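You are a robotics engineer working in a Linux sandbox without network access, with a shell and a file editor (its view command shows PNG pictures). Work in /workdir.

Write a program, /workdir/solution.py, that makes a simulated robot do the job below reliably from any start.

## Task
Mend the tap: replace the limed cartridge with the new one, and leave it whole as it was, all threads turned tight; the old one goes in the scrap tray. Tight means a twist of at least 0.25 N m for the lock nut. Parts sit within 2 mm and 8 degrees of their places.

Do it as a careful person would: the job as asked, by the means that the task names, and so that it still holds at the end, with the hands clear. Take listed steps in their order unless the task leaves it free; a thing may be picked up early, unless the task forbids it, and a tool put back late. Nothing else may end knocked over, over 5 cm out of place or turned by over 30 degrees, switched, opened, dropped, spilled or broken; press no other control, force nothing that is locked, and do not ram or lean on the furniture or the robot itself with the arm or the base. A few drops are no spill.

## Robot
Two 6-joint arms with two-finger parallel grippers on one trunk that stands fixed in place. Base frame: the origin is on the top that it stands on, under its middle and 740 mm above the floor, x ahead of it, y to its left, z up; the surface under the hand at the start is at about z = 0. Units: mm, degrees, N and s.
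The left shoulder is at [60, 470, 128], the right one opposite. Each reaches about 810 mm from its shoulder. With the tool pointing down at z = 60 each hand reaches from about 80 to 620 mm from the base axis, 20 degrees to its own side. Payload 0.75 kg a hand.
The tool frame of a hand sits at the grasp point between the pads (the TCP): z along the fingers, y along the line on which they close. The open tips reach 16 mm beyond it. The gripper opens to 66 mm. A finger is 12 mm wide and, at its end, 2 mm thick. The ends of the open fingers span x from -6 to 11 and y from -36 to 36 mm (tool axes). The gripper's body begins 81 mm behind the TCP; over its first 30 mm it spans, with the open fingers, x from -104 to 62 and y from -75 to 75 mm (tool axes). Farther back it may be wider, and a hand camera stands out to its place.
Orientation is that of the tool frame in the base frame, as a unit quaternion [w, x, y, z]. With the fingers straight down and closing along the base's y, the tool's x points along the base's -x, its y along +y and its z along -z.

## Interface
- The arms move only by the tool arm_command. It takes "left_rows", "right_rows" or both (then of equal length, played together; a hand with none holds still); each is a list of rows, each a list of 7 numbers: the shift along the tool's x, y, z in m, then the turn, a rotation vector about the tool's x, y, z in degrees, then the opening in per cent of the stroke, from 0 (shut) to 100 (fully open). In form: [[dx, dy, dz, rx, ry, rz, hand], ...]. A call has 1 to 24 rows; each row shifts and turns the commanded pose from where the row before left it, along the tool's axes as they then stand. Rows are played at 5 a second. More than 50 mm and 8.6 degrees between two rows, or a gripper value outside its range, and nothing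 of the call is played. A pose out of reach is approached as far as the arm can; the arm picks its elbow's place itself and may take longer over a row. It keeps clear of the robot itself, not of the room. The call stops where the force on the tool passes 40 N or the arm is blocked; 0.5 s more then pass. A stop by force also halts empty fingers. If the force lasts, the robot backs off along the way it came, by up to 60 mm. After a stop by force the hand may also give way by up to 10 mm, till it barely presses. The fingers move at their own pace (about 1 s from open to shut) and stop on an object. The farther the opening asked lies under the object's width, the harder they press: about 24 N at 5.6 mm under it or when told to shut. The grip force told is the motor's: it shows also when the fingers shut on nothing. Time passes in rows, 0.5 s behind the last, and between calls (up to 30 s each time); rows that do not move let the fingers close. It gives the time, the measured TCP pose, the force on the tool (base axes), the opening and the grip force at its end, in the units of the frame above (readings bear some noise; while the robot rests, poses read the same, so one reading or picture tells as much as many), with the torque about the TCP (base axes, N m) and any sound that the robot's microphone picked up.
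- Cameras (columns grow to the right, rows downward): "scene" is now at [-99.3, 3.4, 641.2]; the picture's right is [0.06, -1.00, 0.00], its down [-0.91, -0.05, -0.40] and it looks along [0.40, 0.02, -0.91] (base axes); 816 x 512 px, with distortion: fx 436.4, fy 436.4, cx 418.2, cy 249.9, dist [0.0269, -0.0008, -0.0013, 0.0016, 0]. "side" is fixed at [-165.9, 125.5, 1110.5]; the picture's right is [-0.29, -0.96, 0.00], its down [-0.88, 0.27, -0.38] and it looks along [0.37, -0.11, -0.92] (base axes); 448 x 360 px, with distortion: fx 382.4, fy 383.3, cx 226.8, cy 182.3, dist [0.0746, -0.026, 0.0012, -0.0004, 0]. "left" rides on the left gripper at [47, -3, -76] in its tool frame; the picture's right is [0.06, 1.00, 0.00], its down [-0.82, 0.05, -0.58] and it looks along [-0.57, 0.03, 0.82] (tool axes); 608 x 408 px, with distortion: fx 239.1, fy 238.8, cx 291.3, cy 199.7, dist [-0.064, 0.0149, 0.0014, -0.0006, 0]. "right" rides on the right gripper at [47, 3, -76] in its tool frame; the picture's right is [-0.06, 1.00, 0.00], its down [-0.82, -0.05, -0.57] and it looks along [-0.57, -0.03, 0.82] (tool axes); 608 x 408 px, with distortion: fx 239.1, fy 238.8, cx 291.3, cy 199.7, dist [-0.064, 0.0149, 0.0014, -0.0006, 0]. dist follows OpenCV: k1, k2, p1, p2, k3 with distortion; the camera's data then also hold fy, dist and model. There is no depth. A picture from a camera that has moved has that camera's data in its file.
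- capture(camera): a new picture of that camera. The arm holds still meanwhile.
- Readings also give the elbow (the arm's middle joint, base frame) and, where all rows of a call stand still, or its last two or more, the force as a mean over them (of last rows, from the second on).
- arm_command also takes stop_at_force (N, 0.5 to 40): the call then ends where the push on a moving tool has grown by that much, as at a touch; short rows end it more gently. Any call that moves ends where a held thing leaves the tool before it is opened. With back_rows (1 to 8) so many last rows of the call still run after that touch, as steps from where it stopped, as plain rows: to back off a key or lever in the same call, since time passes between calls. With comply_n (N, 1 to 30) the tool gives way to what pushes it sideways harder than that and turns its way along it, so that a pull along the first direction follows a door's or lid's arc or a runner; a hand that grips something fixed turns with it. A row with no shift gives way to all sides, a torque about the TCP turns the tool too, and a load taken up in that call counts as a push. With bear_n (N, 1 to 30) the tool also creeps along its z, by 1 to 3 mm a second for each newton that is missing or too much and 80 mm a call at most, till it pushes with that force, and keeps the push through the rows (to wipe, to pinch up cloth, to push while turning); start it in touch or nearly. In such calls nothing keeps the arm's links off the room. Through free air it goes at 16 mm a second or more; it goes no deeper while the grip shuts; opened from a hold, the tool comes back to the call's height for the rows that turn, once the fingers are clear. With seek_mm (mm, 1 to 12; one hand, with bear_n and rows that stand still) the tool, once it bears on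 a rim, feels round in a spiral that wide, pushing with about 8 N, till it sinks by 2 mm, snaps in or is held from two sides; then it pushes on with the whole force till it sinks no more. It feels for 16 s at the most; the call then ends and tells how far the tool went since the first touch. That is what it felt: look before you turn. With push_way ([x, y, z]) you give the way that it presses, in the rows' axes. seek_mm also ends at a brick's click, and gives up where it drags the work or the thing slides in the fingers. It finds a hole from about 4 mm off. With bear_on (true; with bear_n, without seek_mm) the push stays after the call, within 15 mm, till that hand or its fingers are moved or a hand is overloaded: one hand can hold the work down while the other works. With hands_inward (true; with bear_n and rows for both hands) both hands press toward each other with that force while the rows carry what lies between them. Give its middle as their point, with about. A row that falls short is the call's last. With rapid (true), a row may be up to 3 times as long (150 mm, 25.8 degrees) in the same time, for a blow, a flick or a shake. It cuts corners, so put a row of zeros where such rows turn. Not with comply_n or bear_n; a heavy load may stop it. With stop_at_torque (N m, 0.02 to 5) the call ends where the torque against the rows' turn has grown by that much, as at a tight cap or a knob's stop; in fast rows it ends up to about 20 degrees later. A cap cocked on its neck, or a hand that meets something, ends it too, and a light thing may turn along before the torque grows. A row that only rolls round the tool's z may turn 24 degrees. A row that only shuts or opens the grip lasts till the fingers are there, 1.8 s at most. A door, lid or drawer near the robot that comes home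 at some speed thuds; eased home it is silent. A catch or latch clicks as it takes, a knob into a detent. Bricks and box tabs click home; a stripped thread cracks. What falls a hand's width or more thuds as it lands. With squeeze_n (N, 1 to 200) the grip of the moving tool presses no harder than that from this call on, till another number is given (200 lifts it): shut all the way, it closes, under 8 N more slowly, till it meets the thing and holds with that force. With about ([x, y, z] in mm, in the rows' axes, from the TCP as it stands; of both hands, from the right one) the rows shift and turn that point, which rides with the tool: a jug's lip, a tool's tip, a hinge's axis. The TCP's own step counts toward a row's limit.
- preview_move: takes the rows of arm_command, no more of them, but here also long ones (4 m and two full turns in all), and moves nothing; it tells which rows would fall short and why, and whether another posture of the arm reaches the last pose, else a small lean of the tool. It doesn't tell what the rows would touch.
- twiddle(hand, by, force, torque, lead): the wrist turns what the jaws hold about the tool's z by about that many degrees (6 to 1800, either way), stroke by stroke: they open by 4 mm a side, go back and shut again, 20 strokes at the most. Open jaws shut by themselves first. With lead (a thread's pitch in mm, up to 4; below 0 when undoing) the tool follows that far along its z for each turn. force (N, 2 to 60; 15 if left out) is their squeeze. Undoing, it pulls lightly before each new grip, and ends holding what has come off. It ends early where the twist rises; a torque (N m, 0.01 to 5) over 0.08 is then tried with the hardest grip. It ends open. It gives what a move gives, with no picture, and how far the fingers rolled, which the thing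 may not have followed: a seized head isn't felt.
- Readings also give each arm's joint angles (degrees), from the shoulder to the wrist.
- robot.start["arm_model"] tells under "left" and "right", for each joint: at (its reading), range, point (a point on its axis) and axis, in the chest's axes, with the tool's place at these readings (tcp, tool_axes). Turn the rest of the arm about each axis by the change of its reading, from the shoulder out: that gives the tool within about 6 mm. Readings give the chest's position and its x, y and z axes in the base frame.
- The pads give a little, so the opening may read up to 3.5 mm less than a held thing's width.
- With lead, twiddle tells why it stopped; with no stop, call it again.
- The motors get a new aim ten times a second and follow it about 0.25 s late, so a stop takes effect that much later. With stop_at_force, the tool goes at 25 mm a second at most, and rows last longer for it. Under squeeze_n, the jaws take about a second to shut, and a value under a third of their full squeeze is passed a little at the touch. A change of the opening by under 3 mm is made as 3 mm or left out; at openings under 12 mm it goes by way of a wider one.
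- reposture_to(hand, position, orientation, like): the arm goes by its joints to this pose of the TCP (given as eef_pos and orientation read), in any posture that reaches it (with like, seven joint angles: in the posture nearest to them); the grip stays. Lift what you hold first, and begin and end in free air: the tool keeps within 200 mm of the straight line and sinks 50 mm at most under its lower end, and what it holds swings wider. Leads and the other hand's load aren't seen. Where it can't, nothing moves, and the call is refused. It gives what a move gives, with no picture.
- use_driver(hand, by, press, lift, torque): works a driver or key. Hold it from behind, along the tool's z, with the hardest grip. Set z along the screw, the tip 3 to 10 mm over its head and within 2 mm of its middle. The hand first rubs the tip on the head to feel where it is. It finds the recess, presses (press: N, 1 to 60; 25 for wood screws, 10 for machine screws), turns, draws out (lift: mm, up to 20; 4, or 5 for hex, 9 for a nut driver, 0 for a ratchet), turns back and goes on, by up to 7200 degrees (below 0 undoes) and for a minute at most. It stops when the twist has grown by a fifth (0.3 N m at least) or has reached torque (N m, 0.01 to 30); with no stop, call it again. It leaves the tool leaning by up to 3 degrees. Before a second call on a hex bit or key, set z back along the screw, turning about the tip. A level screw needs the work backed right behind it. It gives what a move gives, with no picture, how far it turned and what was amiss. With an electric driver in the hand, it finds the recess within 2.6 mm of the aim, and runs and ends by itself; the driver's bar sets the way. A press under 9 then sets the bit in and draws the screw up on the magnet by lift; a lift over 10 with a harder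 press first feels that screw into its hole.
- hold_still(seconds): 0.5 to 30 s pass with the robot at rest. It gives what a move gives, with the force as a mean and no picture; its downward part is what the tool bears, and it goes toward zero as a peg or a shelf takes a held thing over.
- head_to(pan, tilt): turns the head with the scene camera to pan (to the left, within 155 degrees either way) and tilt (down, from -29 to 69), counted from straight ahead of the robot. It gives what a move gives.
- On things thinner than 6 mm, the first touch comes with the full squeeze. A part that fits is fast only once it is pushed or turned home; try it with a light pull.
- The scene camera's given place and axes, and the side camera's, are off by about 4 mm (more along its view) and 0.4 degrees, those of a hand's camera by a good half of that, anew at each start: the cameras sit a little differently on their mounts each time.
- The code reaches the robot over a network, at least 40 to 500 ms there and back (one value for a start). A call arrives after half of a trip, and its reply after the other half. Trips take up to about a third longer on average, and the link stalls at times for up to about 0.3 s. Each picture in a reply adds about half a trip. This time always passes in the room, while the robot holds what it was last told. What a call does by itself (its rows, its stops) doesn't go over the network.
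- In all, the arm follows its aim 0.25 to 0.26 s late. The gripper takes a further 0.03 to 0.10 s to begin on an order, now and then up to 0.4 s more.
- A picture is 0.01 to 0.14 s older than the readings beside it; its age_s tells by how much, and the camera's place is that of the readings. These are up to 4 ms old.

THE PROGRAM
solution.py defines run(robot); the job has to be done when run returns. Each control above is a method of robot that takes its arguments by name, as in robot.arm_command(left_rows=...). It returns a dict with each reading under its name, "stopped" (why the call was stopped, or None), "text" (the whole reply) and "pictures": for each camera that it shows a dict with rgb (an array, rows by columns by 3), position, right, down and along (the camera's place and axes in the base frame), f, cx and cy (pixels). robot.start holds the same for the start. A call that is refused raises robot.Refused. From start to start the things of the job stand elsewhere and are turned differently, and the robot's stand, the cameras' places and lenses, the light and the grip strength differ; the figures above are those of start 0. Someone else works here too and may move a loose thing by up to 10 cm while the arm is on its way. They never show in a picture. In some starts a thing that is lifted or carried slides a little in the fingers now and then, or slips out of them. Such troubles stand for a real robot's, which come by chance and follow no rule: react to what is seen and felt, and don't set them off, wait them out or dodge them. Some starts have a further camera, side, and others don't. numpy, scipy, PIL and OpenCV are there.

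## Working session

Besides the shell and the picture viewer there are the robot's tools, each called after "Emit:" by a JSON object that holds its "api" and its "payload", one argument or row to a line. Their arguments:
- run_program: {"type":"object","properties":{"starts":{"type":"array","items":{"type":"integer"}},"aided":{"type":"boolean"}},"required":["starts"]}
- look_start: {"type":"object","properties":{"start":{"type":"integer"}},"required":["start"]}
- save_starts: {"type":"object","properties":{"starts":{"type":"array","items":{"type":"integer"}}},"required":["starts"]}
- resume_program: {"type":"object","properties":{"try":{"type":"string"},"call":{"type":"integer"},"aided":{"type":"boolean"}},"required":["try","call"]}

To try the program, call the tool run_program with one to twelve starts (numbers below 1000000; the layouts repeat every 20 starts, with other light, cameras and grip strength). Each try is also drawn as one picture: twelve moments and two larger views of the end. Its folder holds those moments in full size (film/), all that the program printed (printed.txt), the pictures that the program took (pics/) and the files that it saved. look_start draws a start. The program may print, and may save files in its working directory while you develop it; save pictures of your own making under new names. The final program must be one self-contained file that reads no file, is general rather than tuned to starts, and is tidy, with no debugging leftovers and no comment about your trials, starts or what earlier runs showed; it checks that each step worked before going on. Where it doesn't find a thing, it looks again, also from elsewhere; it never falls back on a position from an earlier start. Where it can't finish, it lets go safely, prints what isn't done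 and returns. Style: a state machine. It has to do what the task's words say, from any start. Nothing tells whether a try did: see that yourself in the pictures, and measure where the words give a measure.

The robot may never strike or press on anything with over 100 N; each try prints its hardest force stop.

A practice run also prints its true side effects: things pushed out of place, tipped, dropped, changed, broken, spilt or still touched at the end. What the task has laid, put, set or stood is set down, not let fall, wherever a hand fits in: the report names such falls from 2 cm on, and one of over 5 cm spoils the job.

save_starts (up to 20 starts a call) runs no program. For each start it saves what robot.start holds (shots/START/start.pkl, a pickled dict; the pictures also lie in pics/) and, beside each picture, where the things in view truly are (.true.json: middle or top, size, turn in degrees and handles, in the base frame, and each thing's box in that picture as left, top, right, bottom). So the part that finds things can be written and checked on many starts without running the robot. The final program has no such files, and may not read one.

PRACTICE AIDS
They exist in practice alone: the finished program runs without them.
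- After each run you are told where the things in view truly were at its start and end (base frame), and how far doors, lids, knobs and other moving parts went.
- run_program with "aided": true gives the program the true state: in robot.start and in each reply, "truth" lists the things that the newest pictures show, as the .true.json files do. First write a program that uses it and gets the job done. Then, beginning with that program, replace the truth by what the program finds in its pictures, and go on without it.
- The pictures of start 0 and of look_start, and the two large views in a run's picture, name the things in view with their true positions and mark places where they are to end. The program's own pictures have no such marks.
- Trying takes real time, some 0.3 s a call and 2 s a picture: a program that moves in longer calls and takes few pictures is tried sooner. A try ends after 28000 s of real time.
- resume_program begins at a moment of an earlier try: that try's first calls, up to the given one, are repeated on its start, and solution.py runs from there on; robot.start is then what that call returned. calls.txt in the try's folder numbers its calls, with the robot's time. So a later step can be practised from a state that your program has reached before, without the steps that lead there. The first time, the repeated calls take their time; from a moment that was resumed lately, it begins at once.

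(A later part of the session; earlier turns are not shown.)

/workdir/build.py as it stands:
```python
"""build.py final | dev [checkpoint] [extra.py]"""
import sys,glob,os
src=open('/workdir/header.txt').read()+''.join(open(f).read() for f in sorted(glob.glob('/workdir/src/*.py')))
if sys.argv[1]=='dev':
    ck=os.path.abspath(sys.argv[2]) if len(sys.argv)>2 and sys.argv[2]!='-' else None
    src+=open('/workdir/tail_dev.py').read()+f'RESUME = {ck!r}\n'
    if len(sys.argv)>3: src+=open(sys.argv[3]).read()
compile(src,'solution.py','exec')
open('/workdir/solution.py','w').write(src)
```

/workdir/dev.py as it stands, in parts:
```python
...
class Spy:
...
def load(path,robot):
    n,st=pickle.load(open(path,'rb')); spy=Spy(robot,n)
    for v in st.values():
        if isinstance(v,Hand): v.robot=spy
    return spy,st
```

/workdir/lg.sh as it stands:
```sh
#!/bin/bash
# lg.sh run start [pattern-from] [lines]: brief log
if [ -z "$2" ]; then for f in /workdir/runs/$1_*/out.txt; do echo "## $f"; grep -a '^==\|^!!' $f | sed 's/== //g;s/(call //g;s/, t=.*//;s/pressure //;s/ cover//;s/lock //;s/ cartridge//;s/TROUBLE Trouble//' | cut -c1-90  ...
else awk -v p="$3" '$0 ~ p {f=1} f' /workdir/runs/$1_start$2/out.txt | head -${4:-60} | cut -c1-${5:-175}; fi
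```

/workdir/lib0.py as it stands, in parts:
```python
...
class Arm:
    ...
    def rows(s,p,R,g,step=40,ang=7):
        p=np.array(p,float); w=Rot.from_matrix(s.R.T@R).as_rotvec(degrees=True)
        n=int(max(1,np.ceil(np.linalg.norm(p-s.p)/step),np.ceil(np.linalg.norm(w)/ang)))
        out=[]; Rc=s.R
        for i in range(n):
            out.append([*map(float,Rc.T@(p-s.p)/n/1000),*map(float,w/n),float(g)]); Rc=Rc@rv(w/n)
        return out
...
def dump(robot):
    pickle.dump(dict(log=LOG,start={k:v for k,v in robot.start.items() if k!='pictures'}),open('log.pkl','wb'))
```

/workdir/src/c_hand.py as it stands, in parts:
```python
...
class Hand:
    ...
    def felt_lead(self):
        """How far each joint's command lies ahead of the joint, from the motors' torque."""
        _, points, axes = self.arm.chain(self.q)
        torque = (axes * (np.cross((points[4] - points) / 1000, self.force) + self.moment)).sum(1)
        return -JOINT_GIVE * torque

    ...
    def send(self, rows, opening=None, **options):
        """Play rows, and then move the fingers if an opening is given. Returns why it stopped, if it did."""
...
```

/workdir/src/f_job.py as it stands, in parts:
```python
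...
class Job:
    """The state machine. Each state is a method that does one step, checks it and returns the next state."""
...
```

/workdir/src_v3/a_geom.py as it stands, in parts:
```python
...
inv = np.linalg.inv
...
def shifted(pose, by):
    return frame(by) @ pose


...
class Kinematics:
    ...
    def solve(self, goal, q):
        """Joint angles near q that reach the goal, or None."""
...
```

```bash
cd /workdir && for s in 14 1 10 11 13 17 20 3 35 4 6; do echo "# $s"; grep -a -B1 'sight_dots .* cartridge' runs/044_start$s/out.txt | grep -av '^--' | sed 's/  */ /g' | paste - - | cut -c1-150; done
```

```text
# 14
 [60] LOOK lock nut=[-5.7 0.5 93. ]/-90.0	 sight_dots limed cartridge: [0.2 -1.4 50.6][0. 0.] y-1.1
 [122] LOOK pressure ring=[ -6.7 0.5 100. ]/-90.0	 sight_dots limed cartridge: [-0.1 -1.7 50.5][0. 0.] y-0.4
 [131] LOOK pressure ring=[ -5.7 1.5 125. ]/-91.0	 sight_dots limed cartridge: [10.7 1.2 83.5][0.1 -0.2] y38.3
 [153] LOOK limed cartridge=[ -5.7 0.5 151. ]/-90.0	 sight_dots limed cartridge: [2.2 0.3 68.][0. 0.] y-179.3
 [226] LOOK cartridge=[-5.7 0.5 93. ]/-90.0	 sight_dots new cartridge: [0.3 -1.6 50.9][0. 0.] y-0.3
 [298] LOOK cartridge=[-5.7 0.5 93. ]/-90.0	 sight_dots new cartridge: [0.3 -1.4 50.7][0. 0.] y-0.1
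 [359] LOOK cartridge=[-5.7 0.5 93. ]/-90.0	 sight_dots new cartridge: [0.7 -1.3 51.7][0. 0.] y-0.5
# 1
 [57] LOOK lock nut=[-1.7 3.4 93. ]/-90.0	 sight_dots limed cartridge: [-0. 0.3 53.9][0. 0.] y-0.1
 [119] LOOK pressure ring=[ -1.7 4.1 100. ]/-89.0	 sight_dots limed cartridge: [0. 0.3 53.9][0. 0.] y0.5
 [128] LOOK pressure ring=[ -2.7 3.8 125. ]/-89.0	 sight_dots limed cartridge: [9.7 1.9 91.4][0.4 -0.3] y37.6
 [150] LOOK limed cartridge=[ -1.7 2.8 152. ]/-90.0	 sight_dots limed cartridge: [2. 0.2 64.6][0.3 0.] y179.9
 [175] LOOK limed cartridge=[ 79.3 -108.2 156. ]/1.0	 sight_dots limed cartridge: [-0.4 -0.5 62.9][0.6 0.] y-177.8
 [232] LOOK cartridge=[-1.7 2.8 93. ]/-89.0	 sight_dots new cartridge: [-0.5 0.1 53.4][0. 0.] y0.8
# 10
 [57] LOOK lock nut=[ 6.4 -2. 93. ]/-90.0	 sight_dots limed cartridge: [-2.1 -2.1 51.4][0. 0.] y0.3
 [120] LOOK pressure ring=[ 8.4 0.1 100. ]/-90.0	 sight_dots limed cartridge: [-0. 0.1 51.][0. 0.] y0.6
 [129] LOOK pressure ring=[ 6.5 1. 124. ]/-90.0	 sight_dots limed cartridge: [-7. -0.7 76.8][0.5 -0.3] y-29.7
 [152] LOOK limed cartridge=[ 7.5 3. 158. ]/-92.0	 sight_dots limed cartridge: [1.9 0.3 66.2][-0. 0.] y-179.0
 [243] LOOK cartridge=[ 8.5 0. 93. ]/-89.0	 sight_dots new cartridge: [0.2 0. 52.1][0. 0.] y1.8
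 [341] LOOK lock nut=[ 8.3 -0. 94. ]/-125.0	 sight_dots new cartridge: [0.3 -0.3 52.3][0. 0.] y-2.3
# 11
 [56] LOOK lock nut=[ 8.4 0.1 93. ]/-90.0	 sight_dots limed cartridge: [-0.6 -0.6 53.7][0. 0.] y0.1
 [119] LOOK pressure ring=[ 9.1 0.7 100. ]/-90.0	 sight_dots limed cartridge: [0.1 -0.1 53.4][0. 0.] y-0.0
 [126] LOOK pressure ring=[ 8.9 1.8 125. ]/-90.0	 sight_dots limed cartridge: None
 [149] LOOK limed cartridge=[ 8.9 1.8 159. ]/-90.0	 sight_dots limed cartridge: [2. 0.3 64.7][0.3 0.] y179.8
 [177] LOOK limed cartridge=[-142.1 -72.2 152. ]/-114.0	 sight_dots limed cartridge: [1.7 -0.3 63.][-0.1 0.] y-179.2
 [230] LOOK cartridge=[ 8.9 0.8 93. ]/-90.0	 sight_dots new cartridge: [-0.3 -0.4 53.6][0. 0.] y0.5
# 13
 [58] LOOK lock nut=[-2.6 -3.2 93. ]/-90.0	 sight_dots limed cartridge: [-0.6 0.2 53.5][0. 0.] y0.2
 [113] LOOK pressure ring=[ -1.9 -3.3 100. ]/-90.0	 sight_dots limed cartridge: [0.1 0. 54.][0. 0.] y0.5
 [123] LOOK pressure ring=[ -2.1 -3.3 125. ]/-90.0	 sight_dots limed cartridge: None
 [144] LOOK limed cartridge=[ -2.1 -2.3 155. ]/-90.0	 sight_dots limed cartridge: [1.2 0.2 64.][0.1 0.] y-179.6
 [194] LOOK cartridge=[-2.1 -3.3 93. ]/-90.0	 sight_dots new cartridge: [-0.3 -0.3 53.5][0. 0.] y0.5
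# 17
 [57] LOOK lock nut=[-1.7 -2.1 93. ]/-90.0	 sight_dots limed cartridge: [0.2 -0.1 53.7][0. 0.] y1.1
 [117] LOOK pressure ring=[ -2. -2. 100.]/-90.0	 sight_dots limed cartridge: [-0.1 0. 54.][0. 0.] y1.0
 [125] LOOK pressure ring=[ -2.9 -2.1 123. ]/-90.0	 sight_dots limed cartridge: [8.3 1.7 83.5][0.3 -0.5] y41.5
 [147] LOOK limed cartridge=[ -0.9 -3.1 156. ]/-90.0	 sight_dots limed cartridge: [1.4 0.4 64.][-0.1 0.] y-179.5
 [230] LOOK cartridge=[-1.9 -2.1 93. ]/-90.0	 sight_dots new cartridge: [-0.1 0.1 53.9][0. 0.] y1.1
# 20
 [58] LOOK lock nut=[ 4.3 -1. 93. ]/-90.0	 sight_dots limed cartridge: [-0.9 -0.3 52.4][0. 0.] y-0.1
 [116] LOOK pressure ring=[ 5.2 -0.7 100. ]/-90.0	 sight_dots limed cartridge: [0.2 0.2 52.9][0. 0.] y-0.2
 [124] LOOK pressure ring=[ 4.9 -0.9 125. ]/-90.0	 sight_dots limed cartridge: None
 [145] LOOK limed cartridge=[ 3.9 2.1 156. ]/-90.0	 sight_dots limed cartridge: [1.1 -0.1 65.7][-0.2 0.] y-179.3
 [174] LOOK limed cartridge=[-111.1 -69.9 152. ]/136.0	 sight_dots limed cartridge: [-0.1 -0.2 62.5][0.1 0.] y-178.9
 [230] LOOK cartridge=[ 4.9 -0.9 93. ]/-90.0	 sight_dots new cartridge: [-0.3 -0.1 52.9][0. 0.] y0.0
# 3
 [55] LOOK lock nut=[-2.7 0.1 93. ]/-90.0	 sight_dots limed cartridge: [-0.8 -0.2 53.5][0. 0.] y-0.8
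 [114] LOOK pressure ring=[ -2. 0.3 100. ]/-90.0	 sight_dots limed cartridge: [-0.2 0.3 53.1][0. 0.] y-0.5
 [122] LOOK pressure ring=[ -2.7 0. 123. ]/-90.0	 sight_dots limed cartridge: [-8.2 10.2 78.][0.4 -0.5] y-115.4
 [144] LOOK limed cartridge=[ -2.7 2. 157. ]/-90.0	 sight_dots limed cartridge: [1.6 0.4 65.5][-0.1 0.] y-179.6
 [174] LOOK limed cartridge=[ -28.7 -121. 143. ]/-90.0	 sight_dots limed cartridge: [-0. -0.1 74.7][0.4 0.] y-179.9
 [230] LOOK cartridge=[-1.7 0. 93. ]/-89.0	 sight_dots new cartridge: [-0.2 -0.2 52.8][0. 0.] y0.3
# 35
 [59] LOOK lock nut=[ 0.1 2.5 93. ]/-90.0	 sight_dots limed cartridge: [-0. 0.7 53.5][0. 0.] y-0.8
 [124] LOOK pressure ring=[ 0.1 1.8 100. ]/-90.0	 sight_dots limed cartridge: [0.1 -0.1 53.4][0. 0.] y-0.5
 [134] LOOK pressure ring=[ -1. 1.9 121. ]/-90.0	 sight_dots limed cartridge: None
 [154] LOOK limed cartridge=[ -1. 2.9 154. ]/-90.0	 sight_dots limed cartridge: [1.6 0.2 64.9][0.1 0.] y179.9
 [179] LOOK limed cartridge=[-105. -74.1 152. ]/-28.0	 sight_dots limed cartridge: [1.2 -0.2 66.][-0.3 0.] y171.0
 [238] LOOK cartridge=[ 0. 1.9 93. ]/-90.0	 sight_dots new cartridge: [-0.2 -0.4 53.4][0. 0.] y-0.6
# 4
 [57] LOOK lock nut=[-7.7 -6. 93. ]/-90.0	 sight_dots limed cartridge: [-0.8 -1.1 53.][0. 0.] y-0.0
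 [115] LOOK pressure ring=[ -6.9 -4.9 100. ]/-90.0	 sight_dots limed cartridge: [-0. -0.2 53.][0. 0.] y-0.3
 [122] LOOK pressure ring=[ -8.8 -2.7 128. ]/-90.0	 sight_dots limed cartridge: None
 [143] LOOK limed cartridge=[ -7.8 -3.7 158. ]/-90.0	 sight_dots limed cartridge: [1. 0.4 62.5][-0.1 0.] y-179.9
 [174] LOOK limed cartridge=[-167.8 45.3 161. ]/-120.0	 sight_dots limed cartridge: [2.9 0.1 61.4][0. 0.] y-179.8
 [225] LOOK cartridge=[-6.8 -4.7 93. ]/-89.0	 sight_dots new cartridge: [0. -0. 52.5][0. 0.] y0.5
# 6
 [58] LOOK lock nut=[-2.2 -2.5 93. ]/-90.0	 sight_dots limed cartridge: [0.2 -0.3 52.7][0. 0.] y-0.7
 [113] LOOK pressure ring=[ -2.4 -2.3 100. ]/-90.0	 sight_dots limed cartridge: [0. 0.1 52.3][0. 0.] y-0.7
 [122] LOOK pressure ring=[ -1.4 -6.3 138. ]/-90.0	 sight_dots limed cartridge: [13.9 1.4 85.9][-0.6 1.8] y1.1
 [145] LOOK limed cartridge=[ -2.4 -1.3 154. ]/-90.0	 sight_dots limed cartridge: [3. 0. 65.][-0.2 0.] y179.9
 [172] LOOK limed cartridge=[ -47.4 -123.3 147. ]/89.0	 sight_dots limed cartridge: [-0.8 -0.1 63.1][0.8 0.] y-179.6
 [224] LOOK cartridge=[-2.4 -2.3 93. ]/-90.0	 sight_dots new cartridge: [-0.5 0.1 52.9][0. 0.] y-0.6
```

```bash
cd /workdir && ./lg.sh 044 10 '== fit lock' 56 130 | sed 's/  */ /g;s/the force on the tool changed.*//;s/{.*//'
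```

```text
== fit lock nut (call 290, t=557)
 [291] l6 [-0.2 -1.9 183.][0.3 0.4] y-179.3 F=[-3 6 -3] Mz=-0.05 w=46.8 
 [292] LOOK lock nut=[ 8.3 -2. 175. ]/-37.0
 sight_round lock nut: [-0.1 0. 23.1][0.1 0.3] y-180.0 (0.61, 0.94, True)
 [293] l2 [1.9 0.2 181.4][0.4 0.1] y-179.4 F=[ 3 -6 0] Mz=0.04 w=46.8 
 [294] l9 sforce=12 [1.3 0.4 141.3][-0.1 -0.5] y-179.3 F=[ 1 -2 1] Mz=0.0 w=46.8 
 [295] l4 sforce=12 [-0.9 0.6 121.5][-0.1 -0.5] y-178.9 F=[ 2 -1 1] Mz=-0.02 w=46.8 
 [296] l2 [-0.3 -0.1 118.7][0.4 -0.6] y-179.2 F=[2 0 1] Mz=0.03 w=46.8 
 [297] l2 [1.5 -0.9 115.2][0.7 -0.7] y-179.1 F=[ 2 -1 1] Mz=-0.07 w=46.8 
 [298] l23 bear_n=1.8 [-0.5 -0.3 111.8][0.6 -0.2] y-179.6 F=[0 1 0] Mz=-0.09 w=46.8 
 [299] l23 bear_n=1.8 [3.1 0.1 107.9][1.4 -0.1] y179.3 F=[2 3 1] Mz=-0.53 w=47.2 
 [300] l2 [3.2 0.2 107.7][1.1 -0.3] y179.7 F=[5 0 2] Mz=-0.5 w=47.2 
 [301] l2 [3.1 0.1 107.7][1. -0.5] y-179.9 F=[ 6 -3 8] Mz=-0.55 w=47.2 
 [302] l1 opening=63 [1.4 -1. 107.3][0.5 -0.8] y-178.6 F=[0 1 2] Mz=-0.06 w=63.2 
== tighten lock nut (call 302, t=583)
 [303] l1 opening=65 [1.2 -0.8 107.1][0.5 -0.8] y-178.6 F=[0 0 1] Mz=-0.09 w=63.2 
 [304] l13 [0.8 -0.6 106.7][0.4 -0.7] y103.4 F=[-1 2 1] Mz=0.0 w=63.2 
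 [305] l1 opening=65 [0.5 -0.6 106.6][0.3 -0.7] y103.9 F=[-1 1 0] Mz=-0.04 w=63.2 
 [306] l1 [-0.1 0.5 106.3][0. -0.3] y104.2 F=[-4 5 -2] Mz=-0.03 w=63.2 
 [307] l1 opening=0 [0.1 1.1 106.4][0.1 -0.1] y104.5 F=[-2 3 0] Mz=-0.04 w=46.4 
 [308] l22 bear_n=2 storque=0.25 [-0.1 0.2 105.1][0.1 -0.3] y-159.0 F=[-2 1 7] Mz=0.13 w=46.4 
 [309] l4 [-0.1 0.2 105.][0.1 -0.3] y-162.2 F=[-2 2 6] Mz=0.1 w=46.4 
 [310] l1 opening=65 [0.5 -0.4 109.4][0.7 -0.8] y-162.2 F=[ 0 -1 -2] Mz=-0.01 w=64.4 
 [311] l12 [1. -1.1 110.7][0.8 -1.] y103.4 F=[ 2 -2 -1] Mz=0.01 w=64.4 
 [312] l1 opening=65 [1.3 -1.3 110.9][0.9 -1.1] y103.7 F=[ 2 -2 -2] Mz=-0.03 w=64.4 
 [313] l1 [-0.3 0.4 105.8][-0.1 -0.1] y104.1 F=[-4 5 -1] Mz=-0.07 w=64.4 
 [314] l2 [-0.3 0.3 105.5][-0.1 0.] y104.1 F=[-4 4 -2] Mz=-0.06 w=64.4 
 [315] l1 opening=0 [0.5 0.3 105.4][-0.1 -0.1] y104.2 F=[0 0 0] Mz=-0.06 w=46.8 
 [316] l22 bear_n=2 storque=0.25 [0.3 0.4 104.][0. 0.1] y-159.2 F=[-2 0 9] Mz=0.13 w=46.4 
 [317] l4 [0.2 0.5 104.][0. 0.] y-162.3 F=[-1 0 7] Mz=0.12 w=46.4 
 [318] l1 opening=65 [1.2 -0.5 111.4][0.8 -0.7] y-162.4 F=[ 2 -1 -2] Mz=-0.01 w=64.4 
 [319] l12 [1.8 -2.8 113.8][1.1 -1.3] y102.9 F=[ 1 -2 -2] Mz=-0.03 w=64.4 
 [320] l1 opening=65 [1.9 -2.9 114.][1.1 -1.3] y103.1 F=[ 2 -3 -1] Mz=-0.04 w=64.4 
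 [321] l1 [0.3 0.6 103.9][0.1 0.2] y104.5 F=[0 0 3] Mz=-0.09 w=64.4 
 [322] l2 [-0.3 1.3 103.5][-0.1 0.4] y104.5 F=[0 1 1] Mz=-0.03 w=64.4 
 [323] l2 [-0.4 1.3 103.2][-0.2 0.4] y104.5 F=[-1 0 1] Mz=-0.01 w=64.4 
 [324] l1 opening=0 [0.1 1.2 103.2][-0.1 0.4] y104.5 F=[0 0 0] Mz=0.05 w=47.2 
 [325] l22 bear_n=2 storque=0.25 [-0.5 -0.2 101.8][-0.1 0.1] y-158.5 F=[-1 1 0] Mz=0.09 w=46.8 
 [326] l4 [-0.6 -0.2 101.7][-0.1 0.1] y-162.2 F=[-1 1 1] Mz=0.12 w=46.8 
 [327] l1 opening=65 [-0.8 -0.3 101.8][-0.1 0.1] y-162.3 F=[ 2 -2 0] Mz=0.01 w=64.8 
 [328] l12 [-0.6 -0.2 101.9][0.1 0.2] y103.8 F=[ 2 -1 0] Mz=-0.04 w=64.8 
 [329] l1 opening=65 [-0.9 -0.2 101.9][0. 0.1] y103.9 F=[ 2 -2 0] Mz=-0.07 w=64.8 
 [330] l1 [0.2 1.1 102.2][-0.2 0.1] y103.8 F=[-2 1 -4] Mz=0.05 w=64.8 
 [331] l2 [1.1 -0. 103.7][-0.1 -0.3] y103.8 F=[-2 2 -2] Mz=0.08 w=64.8 
 [332] l2 [0.8 -0.1 103.9][-0.2 -0.2] y103.7 F=[-2 2 -2] Mz=-0.06 w=64.8 
 [333] l2 [0.3 0.2 103.9][-0.4 -0.2] y103.8 F=[ 1 0 -1] Mz=-0.03 w=64.8 
 [334] l2 [0.5 -0.6 103.9][-0.3 -0.4] y103.8 F=[ 0 -1 0] Mz=-0.01 w=64.8 
 [335] l2 [0.4 -0.7 104.][-0.3 -0.4] y103.7 F=[ 2 -4 2] Mz=0.02 w=64.8 
!! TROUBLE Trouble the fingers ran into the lock nut
== recover lock nut (call 335, t=648)
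 [336] l1 opening=78.8 [0.3 -0.5 103.9][-0.3 -0.4] y103.7 F=[ 3 -4 0] Mz=-0.01 w=64.8 
 [337] l9 [0. -0.4 179.8][-0.7 0.1] y103.6 F=[-1 0 -3] Mz=0.0 w=64.8 
== unscrew lock nut (call 337, t=652)
 [338] l24 [1.9 0.5 171.3][0.1 -0.3] y-37.6 F=[ 4 -4 2] Mz=0.05 w=64.8 
 [339] l24 [3.8 1.1 155.1][-0. 0.1] y-179.1 F=[ 2 -2 1] Mz=0.05 w=64.8 
 [340] l1 [3.8 1.2 155.][-0.1 0.1] y-179.1 F=[0 0 1] Mz=0.06 w=64.8 
```

```bash
cd /workdir && cat > x_press.py <<'EOF'
def EXPERIMENT(job):
    h = job.hands[0]; rec = []
    def note(tag, cmd):
        qc = h.arm.solve(cmd, h.q) if cmd is not None else None
        rec.append(dict(tag=tag, q=h.q.copy(), qc=qc, F=h.force.copy(), M=h.moment.copy(), felt=h.felt_lead(), pose=h.pose, cmd=cmd))
    cmd = [None]
    def raw(shift, n=1, **o):
        T = cmd[0]; rows = []
        for i in range(n):
            T2 = shifted(T, np.array(shift, float) / n); s = inv(T) @ T2
            rows.append([*(s[:3, 3] / 1000), 0, 0, 0]); T = T2
        cmd[0] = T
        return h.send(rows, **o)
    cmd[0] = h.pose
    h.opening = 0.0
    for place in ([330, 560], [590, 520]):
        p = cmd[0][:3, 3]
        raw([place[0] - p[0], place[1] - p[1], 60 - p[2]], 12); note('go', cmd[0])
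        raw([0, 0, -30], 4); note('down', cmd[0])
        for i in range(30):
            raw([0, 0, -2], 2); note('step', cmd[0])
            if h.force[2] > 22: break
        for i in range(16):
            raw([0, 0, 2], 2); note('up', cmd[0])
        raw([0, 0, 30], 3); note('up', cmd[0])
    pickle.dump((rec, h.arm), open('rec.pkl', 'wb'))
def run(robot):
    global JOB
    import sys, types
    if __name__ not in sys.modules or not hasattr(sys.modules[__name__], 'Job'):
        m = types.ModuleType(__name__); m.__dict__.update(globals()); sys.modules[__name__] = m
    JOB = Job(Spy(robot)); EXPERIMENT(JOB)
EOF
python3 build.py dev - x_press.py; cat dev.py | head -30
```

```text
"""development helpers: logging, checkpoints"""
import os,pickle,glob,numpy as np
for f in sorted(glob.glob('/workdir/src/*.py')): exec(compile(open(f).read(),f,'exec'))
np.set_printoptions(suppress=True,linewidth=220,precision=2)
_out=None
def log(*a):
    global _out
    if _out is None: _out=open('out.txt','w')
    print(*a,file=_out,flush=True)
class Spy:
    def __init__(s,r,n=0): s.r=r; s.n=n; s.start=r.start; s.Refused=r.Refused; s.views=[]; s.truth={}
    def __getattr__(s,k):
        f=getattr(s.r,k)
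        def g(**a):
            s.n+=1; r=f(**a)
            for t in r.get('truth') or []: s.truth[t['name']]=t
            return r
        return g
USUAL=('stopped','text','time','truth','pictures','chest position','chest axes','head pan, tilt','arm_model')
def show(h,tag='',org=(0,0,0)):
    T=h.pose; ex={k:v for k,v in h.reply.items() if k not in USUAL and not k.startswith(('left_','right_')) and 'joints allow' not in k}
    log(f"[{h.robot.n}] {tag} p={(T[:3,3]-org).round(1)} tilt={np.degrees(T[:2,2]).round(1)} yaw={yaw_of(T):.1f} F={h.force.round(0)} Mz={h.moment[2]} w={h.width}",h.reply['stopped'] or '',ex or '')
def snap(h,tag):
    r=h.robot.capture(camera=h.side); pic=r['pictures'][h.side]
    v=View(pic,h.pose@h.mount); v.q=h.q
    pickle.dump(dict(pic=pic,pose=v.pose,tool=h.pose,q=h.q,width=h.width,truth=r.get('truth')),open(f'snap_{tag}.pkl','wb')); cv2.imwrite(f'snap_{tag}.png',pic['rgb'][:,:,::-1])
    return v
def save(name,spy,**st):
    hs=[v for v in st.values() if isinstance(v,Hand)]
    for h in hs: h.robot=None
```

Emit:
{"api": "run_program", "payload": {
  "starts": [0],
  "aided": true
}}

```text
start 0: the program ran to its end; ended at 72 s after 69 calls; force stops 1, the hardest at 48 N; side effects: none; picture: runs/045_start0/film.png
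truly, at the start (base frame, mm): cartridge middle [274.0, 257.0, 40.0], turned 58.0 degrees; dome cover middle [238.0, 170.0, 95.0], turned -90.0 degrees; tap lever middle [204.0, 170.0, 132.0], turned -90.0 degrees; scrap tray top [226.0, -127.0, 4.0], turned -107.0 degrees; toilet roll middle [418.0, -450.0, 49.0], turned -11.0 degrees; leaflet middle [485.0, 219.0, 133.0], turned -103.0 degrees
truly, at the end (base frame, mm): cartridge middle [274.0, 257.0, 40.0], turned 58.0 degrees; dome cover middle [238.0, 170.0, 95.0], turned -90.0 degrees; tap lever middle [204.0, 170.0, 132.0], turned -90.0 degrees; scrap tray top [226.0, -127.0, 4.0], turned -107.0 degrees; toilet roll middle [418.0, -450.0, 49.0], turned -11.0 degrees; leaflet middle [485.0, 219.0, 133.0], turned -103.0 degrees
```

```bash
cd /workdir && cat > t30.py <<'EOF'
from dev import *
class L(pickle.Unpickler):
    def find_class(s,m,n): return globals()[n] if n in ('Kinematics',) else super().find_class(m,n)
rec,arm=L(open('runs/045_start0/rec.pkl','rb')).load()
for r in rec[::1]:
    print(r['tag'],r['pose'][:3,3].round(1),(r['cmd']-r['pose'])[:3,3].round(1),'F',r['F'].round(0),'lead',(r['qc']-r['q'])[1:5].round(2),'felt',r['felt'][1:5].round(2))
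EOF
python3 t30.py | sed 's/  */ /g' | awk 'NR<=36 || NR>36 && NR%2==0' | head -52; grep -a STOP runs/045_start0/out.txt | cut -c1-400
```

```text
go [333.3 557.6 63.4] [-3.3 2.4 -3.4] F [ 0. -1. 1.] lead [ 0.28 0.47 -0.51 -0.28] felt [ 0.22 0.16 -0.02 -0.08]
down [333.5 557.7 32.4] [-3.5 2.3 -2.4] F [ 2. -0. 2.] lead [ 0.22 0.33 -0.58 -0.01] felt [ 0.21 0.45 -0.04 -0.11]
step [332.9 557.5 29.9] [-2.9 2.5 -1.9] F [ 0. -0. 2.] lead [ 0.04 0.43 -0.59 -0.31] felt [ 0.28 0.23 -0.05 -0.09]
step [333.4 557.9 28.7] [-3.4 2.1 -2.7] F [0. 0. 3.] lead [ 0.14 0.53 -0.58 -0.38] felt [ 0.5 0.44 -0.05 -0.04]
step [333.6 557.9 27.3] [-3.6 2.1 -3.3] F [-0. 0. 2.] lead [ 0.15 0.66 -0.59 -0.59] felt [ 0.44 0.24 -0.06 -0.1 ]
step [333.7 557.7 25. ] [-3.7 2.3 -3. ] F [ 1. -1. 2.] lead [ 0.16 0.57 -0.61 -0.43] felt [ 0.38 0.39 -0.05 -0.08]
step [333.6 557.9 23.4] [-3.6 2.1 -3.4] F [ 2. -0. 2.] lead [ 0.18 0.66 -0.6 -0.64] felt [ 0.27 0.54 -0.07 -0.09]
step [334.4 558.1 21.1] [-4.4 1.9 -3.1] F [2. 0. 2.] lead [ 0.07 0.74 -0.61 -0.5 ] felt [ 0.17 0.48 -0.03 -0.08]
step [333.6 557.9 18.5] [-3.6 2.1 -2.5] F [ 0. -0. 2.] lead [ 0.12 0.52 -0.62 -0.32] felt [ 0.28 0.27 -0.07 -0.13]
step [333.1 557.8 16.4] [-3.1 2.2 -2.4] F [1. 0. 2.] lead [ 0.16 0.43 -0.62 -0.32] felt [ 0.36 0.45 -0.09 -0.07]
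step [333.1 557.8 15.9] [-3.1 2.2 -3.9] F [-2. -2. 10.] lead [ 0.38 0.53 -0.63 -0.66] felt [ 2.11 1.06 0.01 -0.23]
step [333.2 557.8 15.7] [-3.2 2.2 -5.7] F [-2. -2. 15.] lead [ 0.65 0.66 -0.63 -1.06] felt [ 3.17 1.81 -0.06 -0.22]
step [333.1 557.8 15.5] [-3.1 2.2 -7.5] F [-6. -1. 21.] lead [ 0.97 0.72 -0.64 -1.4 ] felt [ 4.51 2.2 -0.04 -0.32]
step [333.1 557.8 15.5] [-3.1 2.2 -9.5] F [-7. -4. 28.] lead [ 1.28 0.84 -0.65 -1.82] felt [ 6.05 2.85 -0. -0.46]
up [333.2 557.8 15.5] [-3.2 2.2 -7.5] F [-5. -3. 23.] lead [ 0.99 0.69 -0.65 -1.31] felt [ 5.02 2.63 -0.03 -0.23]
up [333.2 557.8 15.6] [-3.2 2.2 -5.6] F [-4. -1. 17.] lead [ 0.69 0.57 -0.64 -0.88] felt [ 3.85 2. -0.04 -0.08]
up [333.2 557.9 15.7] [-3.2 2.1 -3.7] F [-2. -2. 12.] lead [ 0.39 0.48 -0.65 -0.52] felt [ 2.56 1.41 -0.05 0.03]
up [333.1 557.9 15.8] [-3.1 2.1 -1.8] F [-1. -1. 8.] lead [ 0.12 0.34 -0.66 -0.09] felt [ 1.76 1.07 -0.05 0.08]
up [331.5 557.4 16.1] [-1.5 2.6 -0.1] F [ 1. -1. -1.] lead [-0.16 0.23 -0.66 -0.21] felt [-0.14 -0.07 -0.03 0.06]
up [329.8 556.7 16.2] [0.2 3.3 1.8] F [ 0. 0. -2.] lead [-0.43 0.09 -0.64 -0.29] felt [-0.4 -0.25 -0.04 0.1 ]
up [328.4 556.4 16.5] [1.6 3.6 3.5] F [ 0. -1. -3.] lead [-0.73 0.02 -0.62 -0.39] felt [-0.5 -0.37 -0.05 0.07]
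up [328. 556.2 18.2] [2. 3.8 3.8] F [ 1. -0. -3.] lead [-0.7 -0.08 -0.64 -0.34] felt [-0.65 -0.23 -0.07 0.07]
up [327.6 556.4 19.6] [2.4 3.6 4.4] F [ 0. 0. -3.] lead [-0.72 -0.23 -0.61 -0.12] felt [-0.66 -0.39 -0.07 0.08]
up [326.9 555.8 21.3] [3.1 4.2 4.7] F [-1. -0. -4.] lead [-0.71 -0.33 -0.65 -0.18] felt [-0.76 -0.74 -0.02 -0.01]
up [326.4 555.7 22.8] [3.6 4.3 5.2] F [-0. 0. -4.] lead [-0.73 -0.43 -0.63 -0.13] felt [-0.81 -0.65 -0.06 0.09]
up [325.9 555.8 24.9] [4.1 4.2 5.1] F [ 0. 0. -3.] lead [-0.7 -0.44 -0.6 -0.27] felt [-0.66 -0.39 -0. 0.11]
up [326.1 555.6 26.2] [3.9 4.4 5.8] F [-0. 0. -4.] lead [-0.79 -0.49 -0.62 -0.07] felt [-0.69 -0.6 -0.05 0.05]
up [326.2 555.8 29.3] [3.8 4.2 4.7] F [-1. -1. -4.] lead [-0.63 -0.42 -0.58 -0.25] felt [-0.64 -0.78 0. 0.04]
up [326.5 556. 31.6] [3.5 4. 4.4] F [ 1. -1. -3.] lead [-0.64 -0.33 -0.57 -0.35] felt [-0.61 -0.4 -0.05 0.11]
up [326.7 556. 32.8] [3.3 4. 5.2] F [ 0. 0. -2.] lead [-0.77 -0.35 -0.56 -0.2 ] felt [-0.46 -0.28 -0.03 0.04]
up [326.1 556. 61.9] [3.9 4. 6.1] F [-1. -0. -3.] lead [-0.68 -0.64 -0.46 -0.01] felt [-0.37 -0.58 -0.01 0.08]
go [569.1 522.9 59.8] [20.9 -2.9 0.2] F [-4. 0. 3.] lead [ 3. -5.49 -0.04 0.33] felt [ 2.89 1.75 -0.14 2.4 ]
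down [571.1 523.4 37.5] [18.9 -3.4 -7.5] F [2. 1. 1.] lead [ 3.9 -5.67 -0.1 0.91] felt [ 0.38 0.4 0.07 -0.01]
step [570.2 523.3 32.6] [19.8 -3.3 -4.6] F [-2. -0. 2.] lead [ 3.61 -5.74 -0.09 0.91] felt [ 0.68 0.1 0. -0.1 ]
step [571.3 523.3 32.2] [18.7 -3.3 -6.2] F [1. 1. 2.] lead [ 3.74 -5.65 -0.1 1.02] felt [ 0.56 0.45 0.02 -0.07]
step [570.9 523.1 29.5] [19.1 -3.1 -5.5] F [2. 0. 2.] lead [ 3.75 -5.81 -0.11 1.15] felt [ 0.64 0.55 0.04 -0.07]
step [570.6 523.1 25.6] [19.4 -3.1 -5.6] F [1. 0. 2.] lead [ 3.82 -5.96 -0.11 1.24] felt [ 0.74 0.49 0.02 -0.04]
step [569.9 523.1 21.8] [20.1 -3.1 -5.8] F [2. 0. 1.] lead [ 3.91 -6.1 -0.1 1.22] felt [ 0.3 0.42 -0.03 -0.05]
step [570.2 522.9 18.4] [19.8 -2.9 -6.4] F [ 1. -0. 3.] lead [ 4.01 -6.17 -0.12 1.35] felt [ 0.96 0.59 0.04 -0.07]
step [570. 523.1 16. ] [20. -3.1 -8. ] F [2. 1. 8.] lead [ 4.08 -6.01 -0.11 1.02] felt [ 2.7 1.58 0.01 -0.22]
step [570. 523. 15.9] [ 20. -3. -11.9] F [ 1. -0. 13.] lead [ 4.38 -5.77 -0.12 0.48] felt [ 4.56 2.52 -0.03 -0.3 ]
step [570.1 523. 15.8] [ 19.9 -3. -15.8] F [-2. -1. 17.] lead [ 4.79 -5.76 -0.13 0.24] felt [ 6.24 3.07 -0.01 -0.38]
step [569.9 523. 15.7] [ 20.1 -3. -19.7] F [-6. -1. 20.] lead [ 5.13 -5.6 -0.11 -0.26] felt [ 7.75 3.41 -0.03 -0.48]
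step [569.8 522.8 15.7] [ 20.2 -2.8 -23.7] F [-6. -0. 23.] lead [ 5.84 -6.12 -0.1 0.07] felt [ 8.63 3.88 0.02 -0.46]
up [569.8 522.8 15.8] [ 20.2 -2.8 -19.8] F [-11. -1. 19.] lead [ 5.53 -6.32 -0.1 0.59] felt [ 7.72 2.93 -0.02 0.02]
up [569.8 522.8 15.9] [ 20.2 -2.8 -15.9] F [-9. -1. 14.] lead [ 5.21 -6.51 -0.1 1.06] felt [5.94 2.23 0. 0.03]
up [569.9 522.8 16. ] [ 20.1 -2.8 -12. ] F [-6. -0. 11.] lead [ 4.71 -6.36 -0.09 1.18] felt [4.4 1.78 0.03 0.04]
up [569.9 522.8 16.1] [20.1 -2.8 -8.1] F [-6. -1. 6.] lead [ 4.3 -6.38 -0.12 1.42] felt [ 2.57 0.68 -0.01 0.06]
up [569.7 522.7 16.3] [20.3 -2.7 -4.3] F [-5. -1. 2.] lead [ 3.94 -6.49 -0.11 1.72] felt [1.27 0.14 0.06 0.15]
up [566.5 522.5 16.4] [23.5 -2.5 -0.4] F [-7. -1. -1.] lead [ 3.63 -6.7 -0.11 1.3 ] felt [ 0.13 -0.67 0.05 0.06]
up [566.2 522.6 18.3] [23.8 -2.6 1.7] F [-6. 0. -2.] lead [ 3.36 -6.61 -0.1 1.2 ] felt [-0.11 -0.74 0.04 0.07]
up [565.8 522.5 19.4] [24.2 -2.5 4.6] F [-5. -0. -2.] lead [ 3.09 -6.7 -0.11 1.33] felt [-0.45 -0.75 0.06 0.1 ]
 [32] l12  [569.1 522.9 59.8][-3.1 0.2] y-0.3 F=[-4  0  3] Mz=-0.17 w=0.0 STOP row 12 (left hand): the force on the tool passed its li {'stops so far': '1, the hardest at 48 N', 'stopped in row 12 (left hand)': 'the force on the tool passed its limit at 48 N (the readings are from after the stop); the commanded pose is now the measur
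```

```bash
cd /workdir && for f in runs/04[0-4]_*/out.txt; do grep -a -B1 -A1 'sforce=\(19\|24\|23\|28\)' $f | sed 's/  */ /g;s/STOP.*/STOP/;s/Mz=[^ ]* //' | sed "s|^|$(basename $(dirname $f)) |"; done | cut -c1-110 | head -50; grep -a -c 'sforce=15' runs/044_*/out.txt | tr '\n' ' '; grep -a -h 'sforce=12.*STOP' runs/04[0-4]_*/out.txt | wc -l
```

```text
044_start8  [154] l9 sforce=16 [-1.1 -0.3 144.5][-0.1 -0.1] y-179.7 F=[ 0 0 -3] w=8.0 STOP
044_start8  [155] l4 sforce=19 [-1.4 0.3 154.2][-0.3 0.6] y-179.7 F=[ 0 2 -4] w=7.8 
044_start8  [156] l4 [-1.6 1. 176.5][-0.5 1.3] y-179.7 F=[ 0 -1 -5] w=7.8 
044_start8 --
044_start8  [161] l2 sforce=15 [-48.6 -121.9 84.8][0. -1.] y70.6 F=[0 0 1] w=7.8 STOP
044_start8  [162] l2 sforce=19 [-48.1 -122.9 84.3][0.2 -1.7] y70.7 F=[ 0 -1 15] w=7.8 
044_start8  [163] l2 [-46.1 -119.3 82.4][0.4 -0.8] y70.7 F=[-1 6 11] w=8.0 
044_start8 --
044_start8  [240] r1 sforce=15 [-17.8 106.6 93.5][11.7 20.2] y36.2 F=[ 0 -1 0] w=65.8 STOP
044_start8  [241] r1 sforce=19 [-18.5 107.5 102.2][11.7 21.2] y36.4 F=[ 0 -1 -3] w=65.8 
044_start8  [242] LOOK limed cartridge=[ -37.6 -165.3 18. ]/161.0
runs/044_start1/out.txt:2 runs/044_start10/out.txt:1 runs/044_start11/out.txt:3 runs/044_start13/out.txt:1 runs/044_start14/out.txt:1 runs/044_start17/out.txt:0 runs/044_start20/out.txt:0 runs/044_start3/out.txt:2 runs/044_start35/out.txt:1 runs/044_start4/out.txt:2 runs/044_start6/out.txt:2 runs/044_start8/out.txt:6 41
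```

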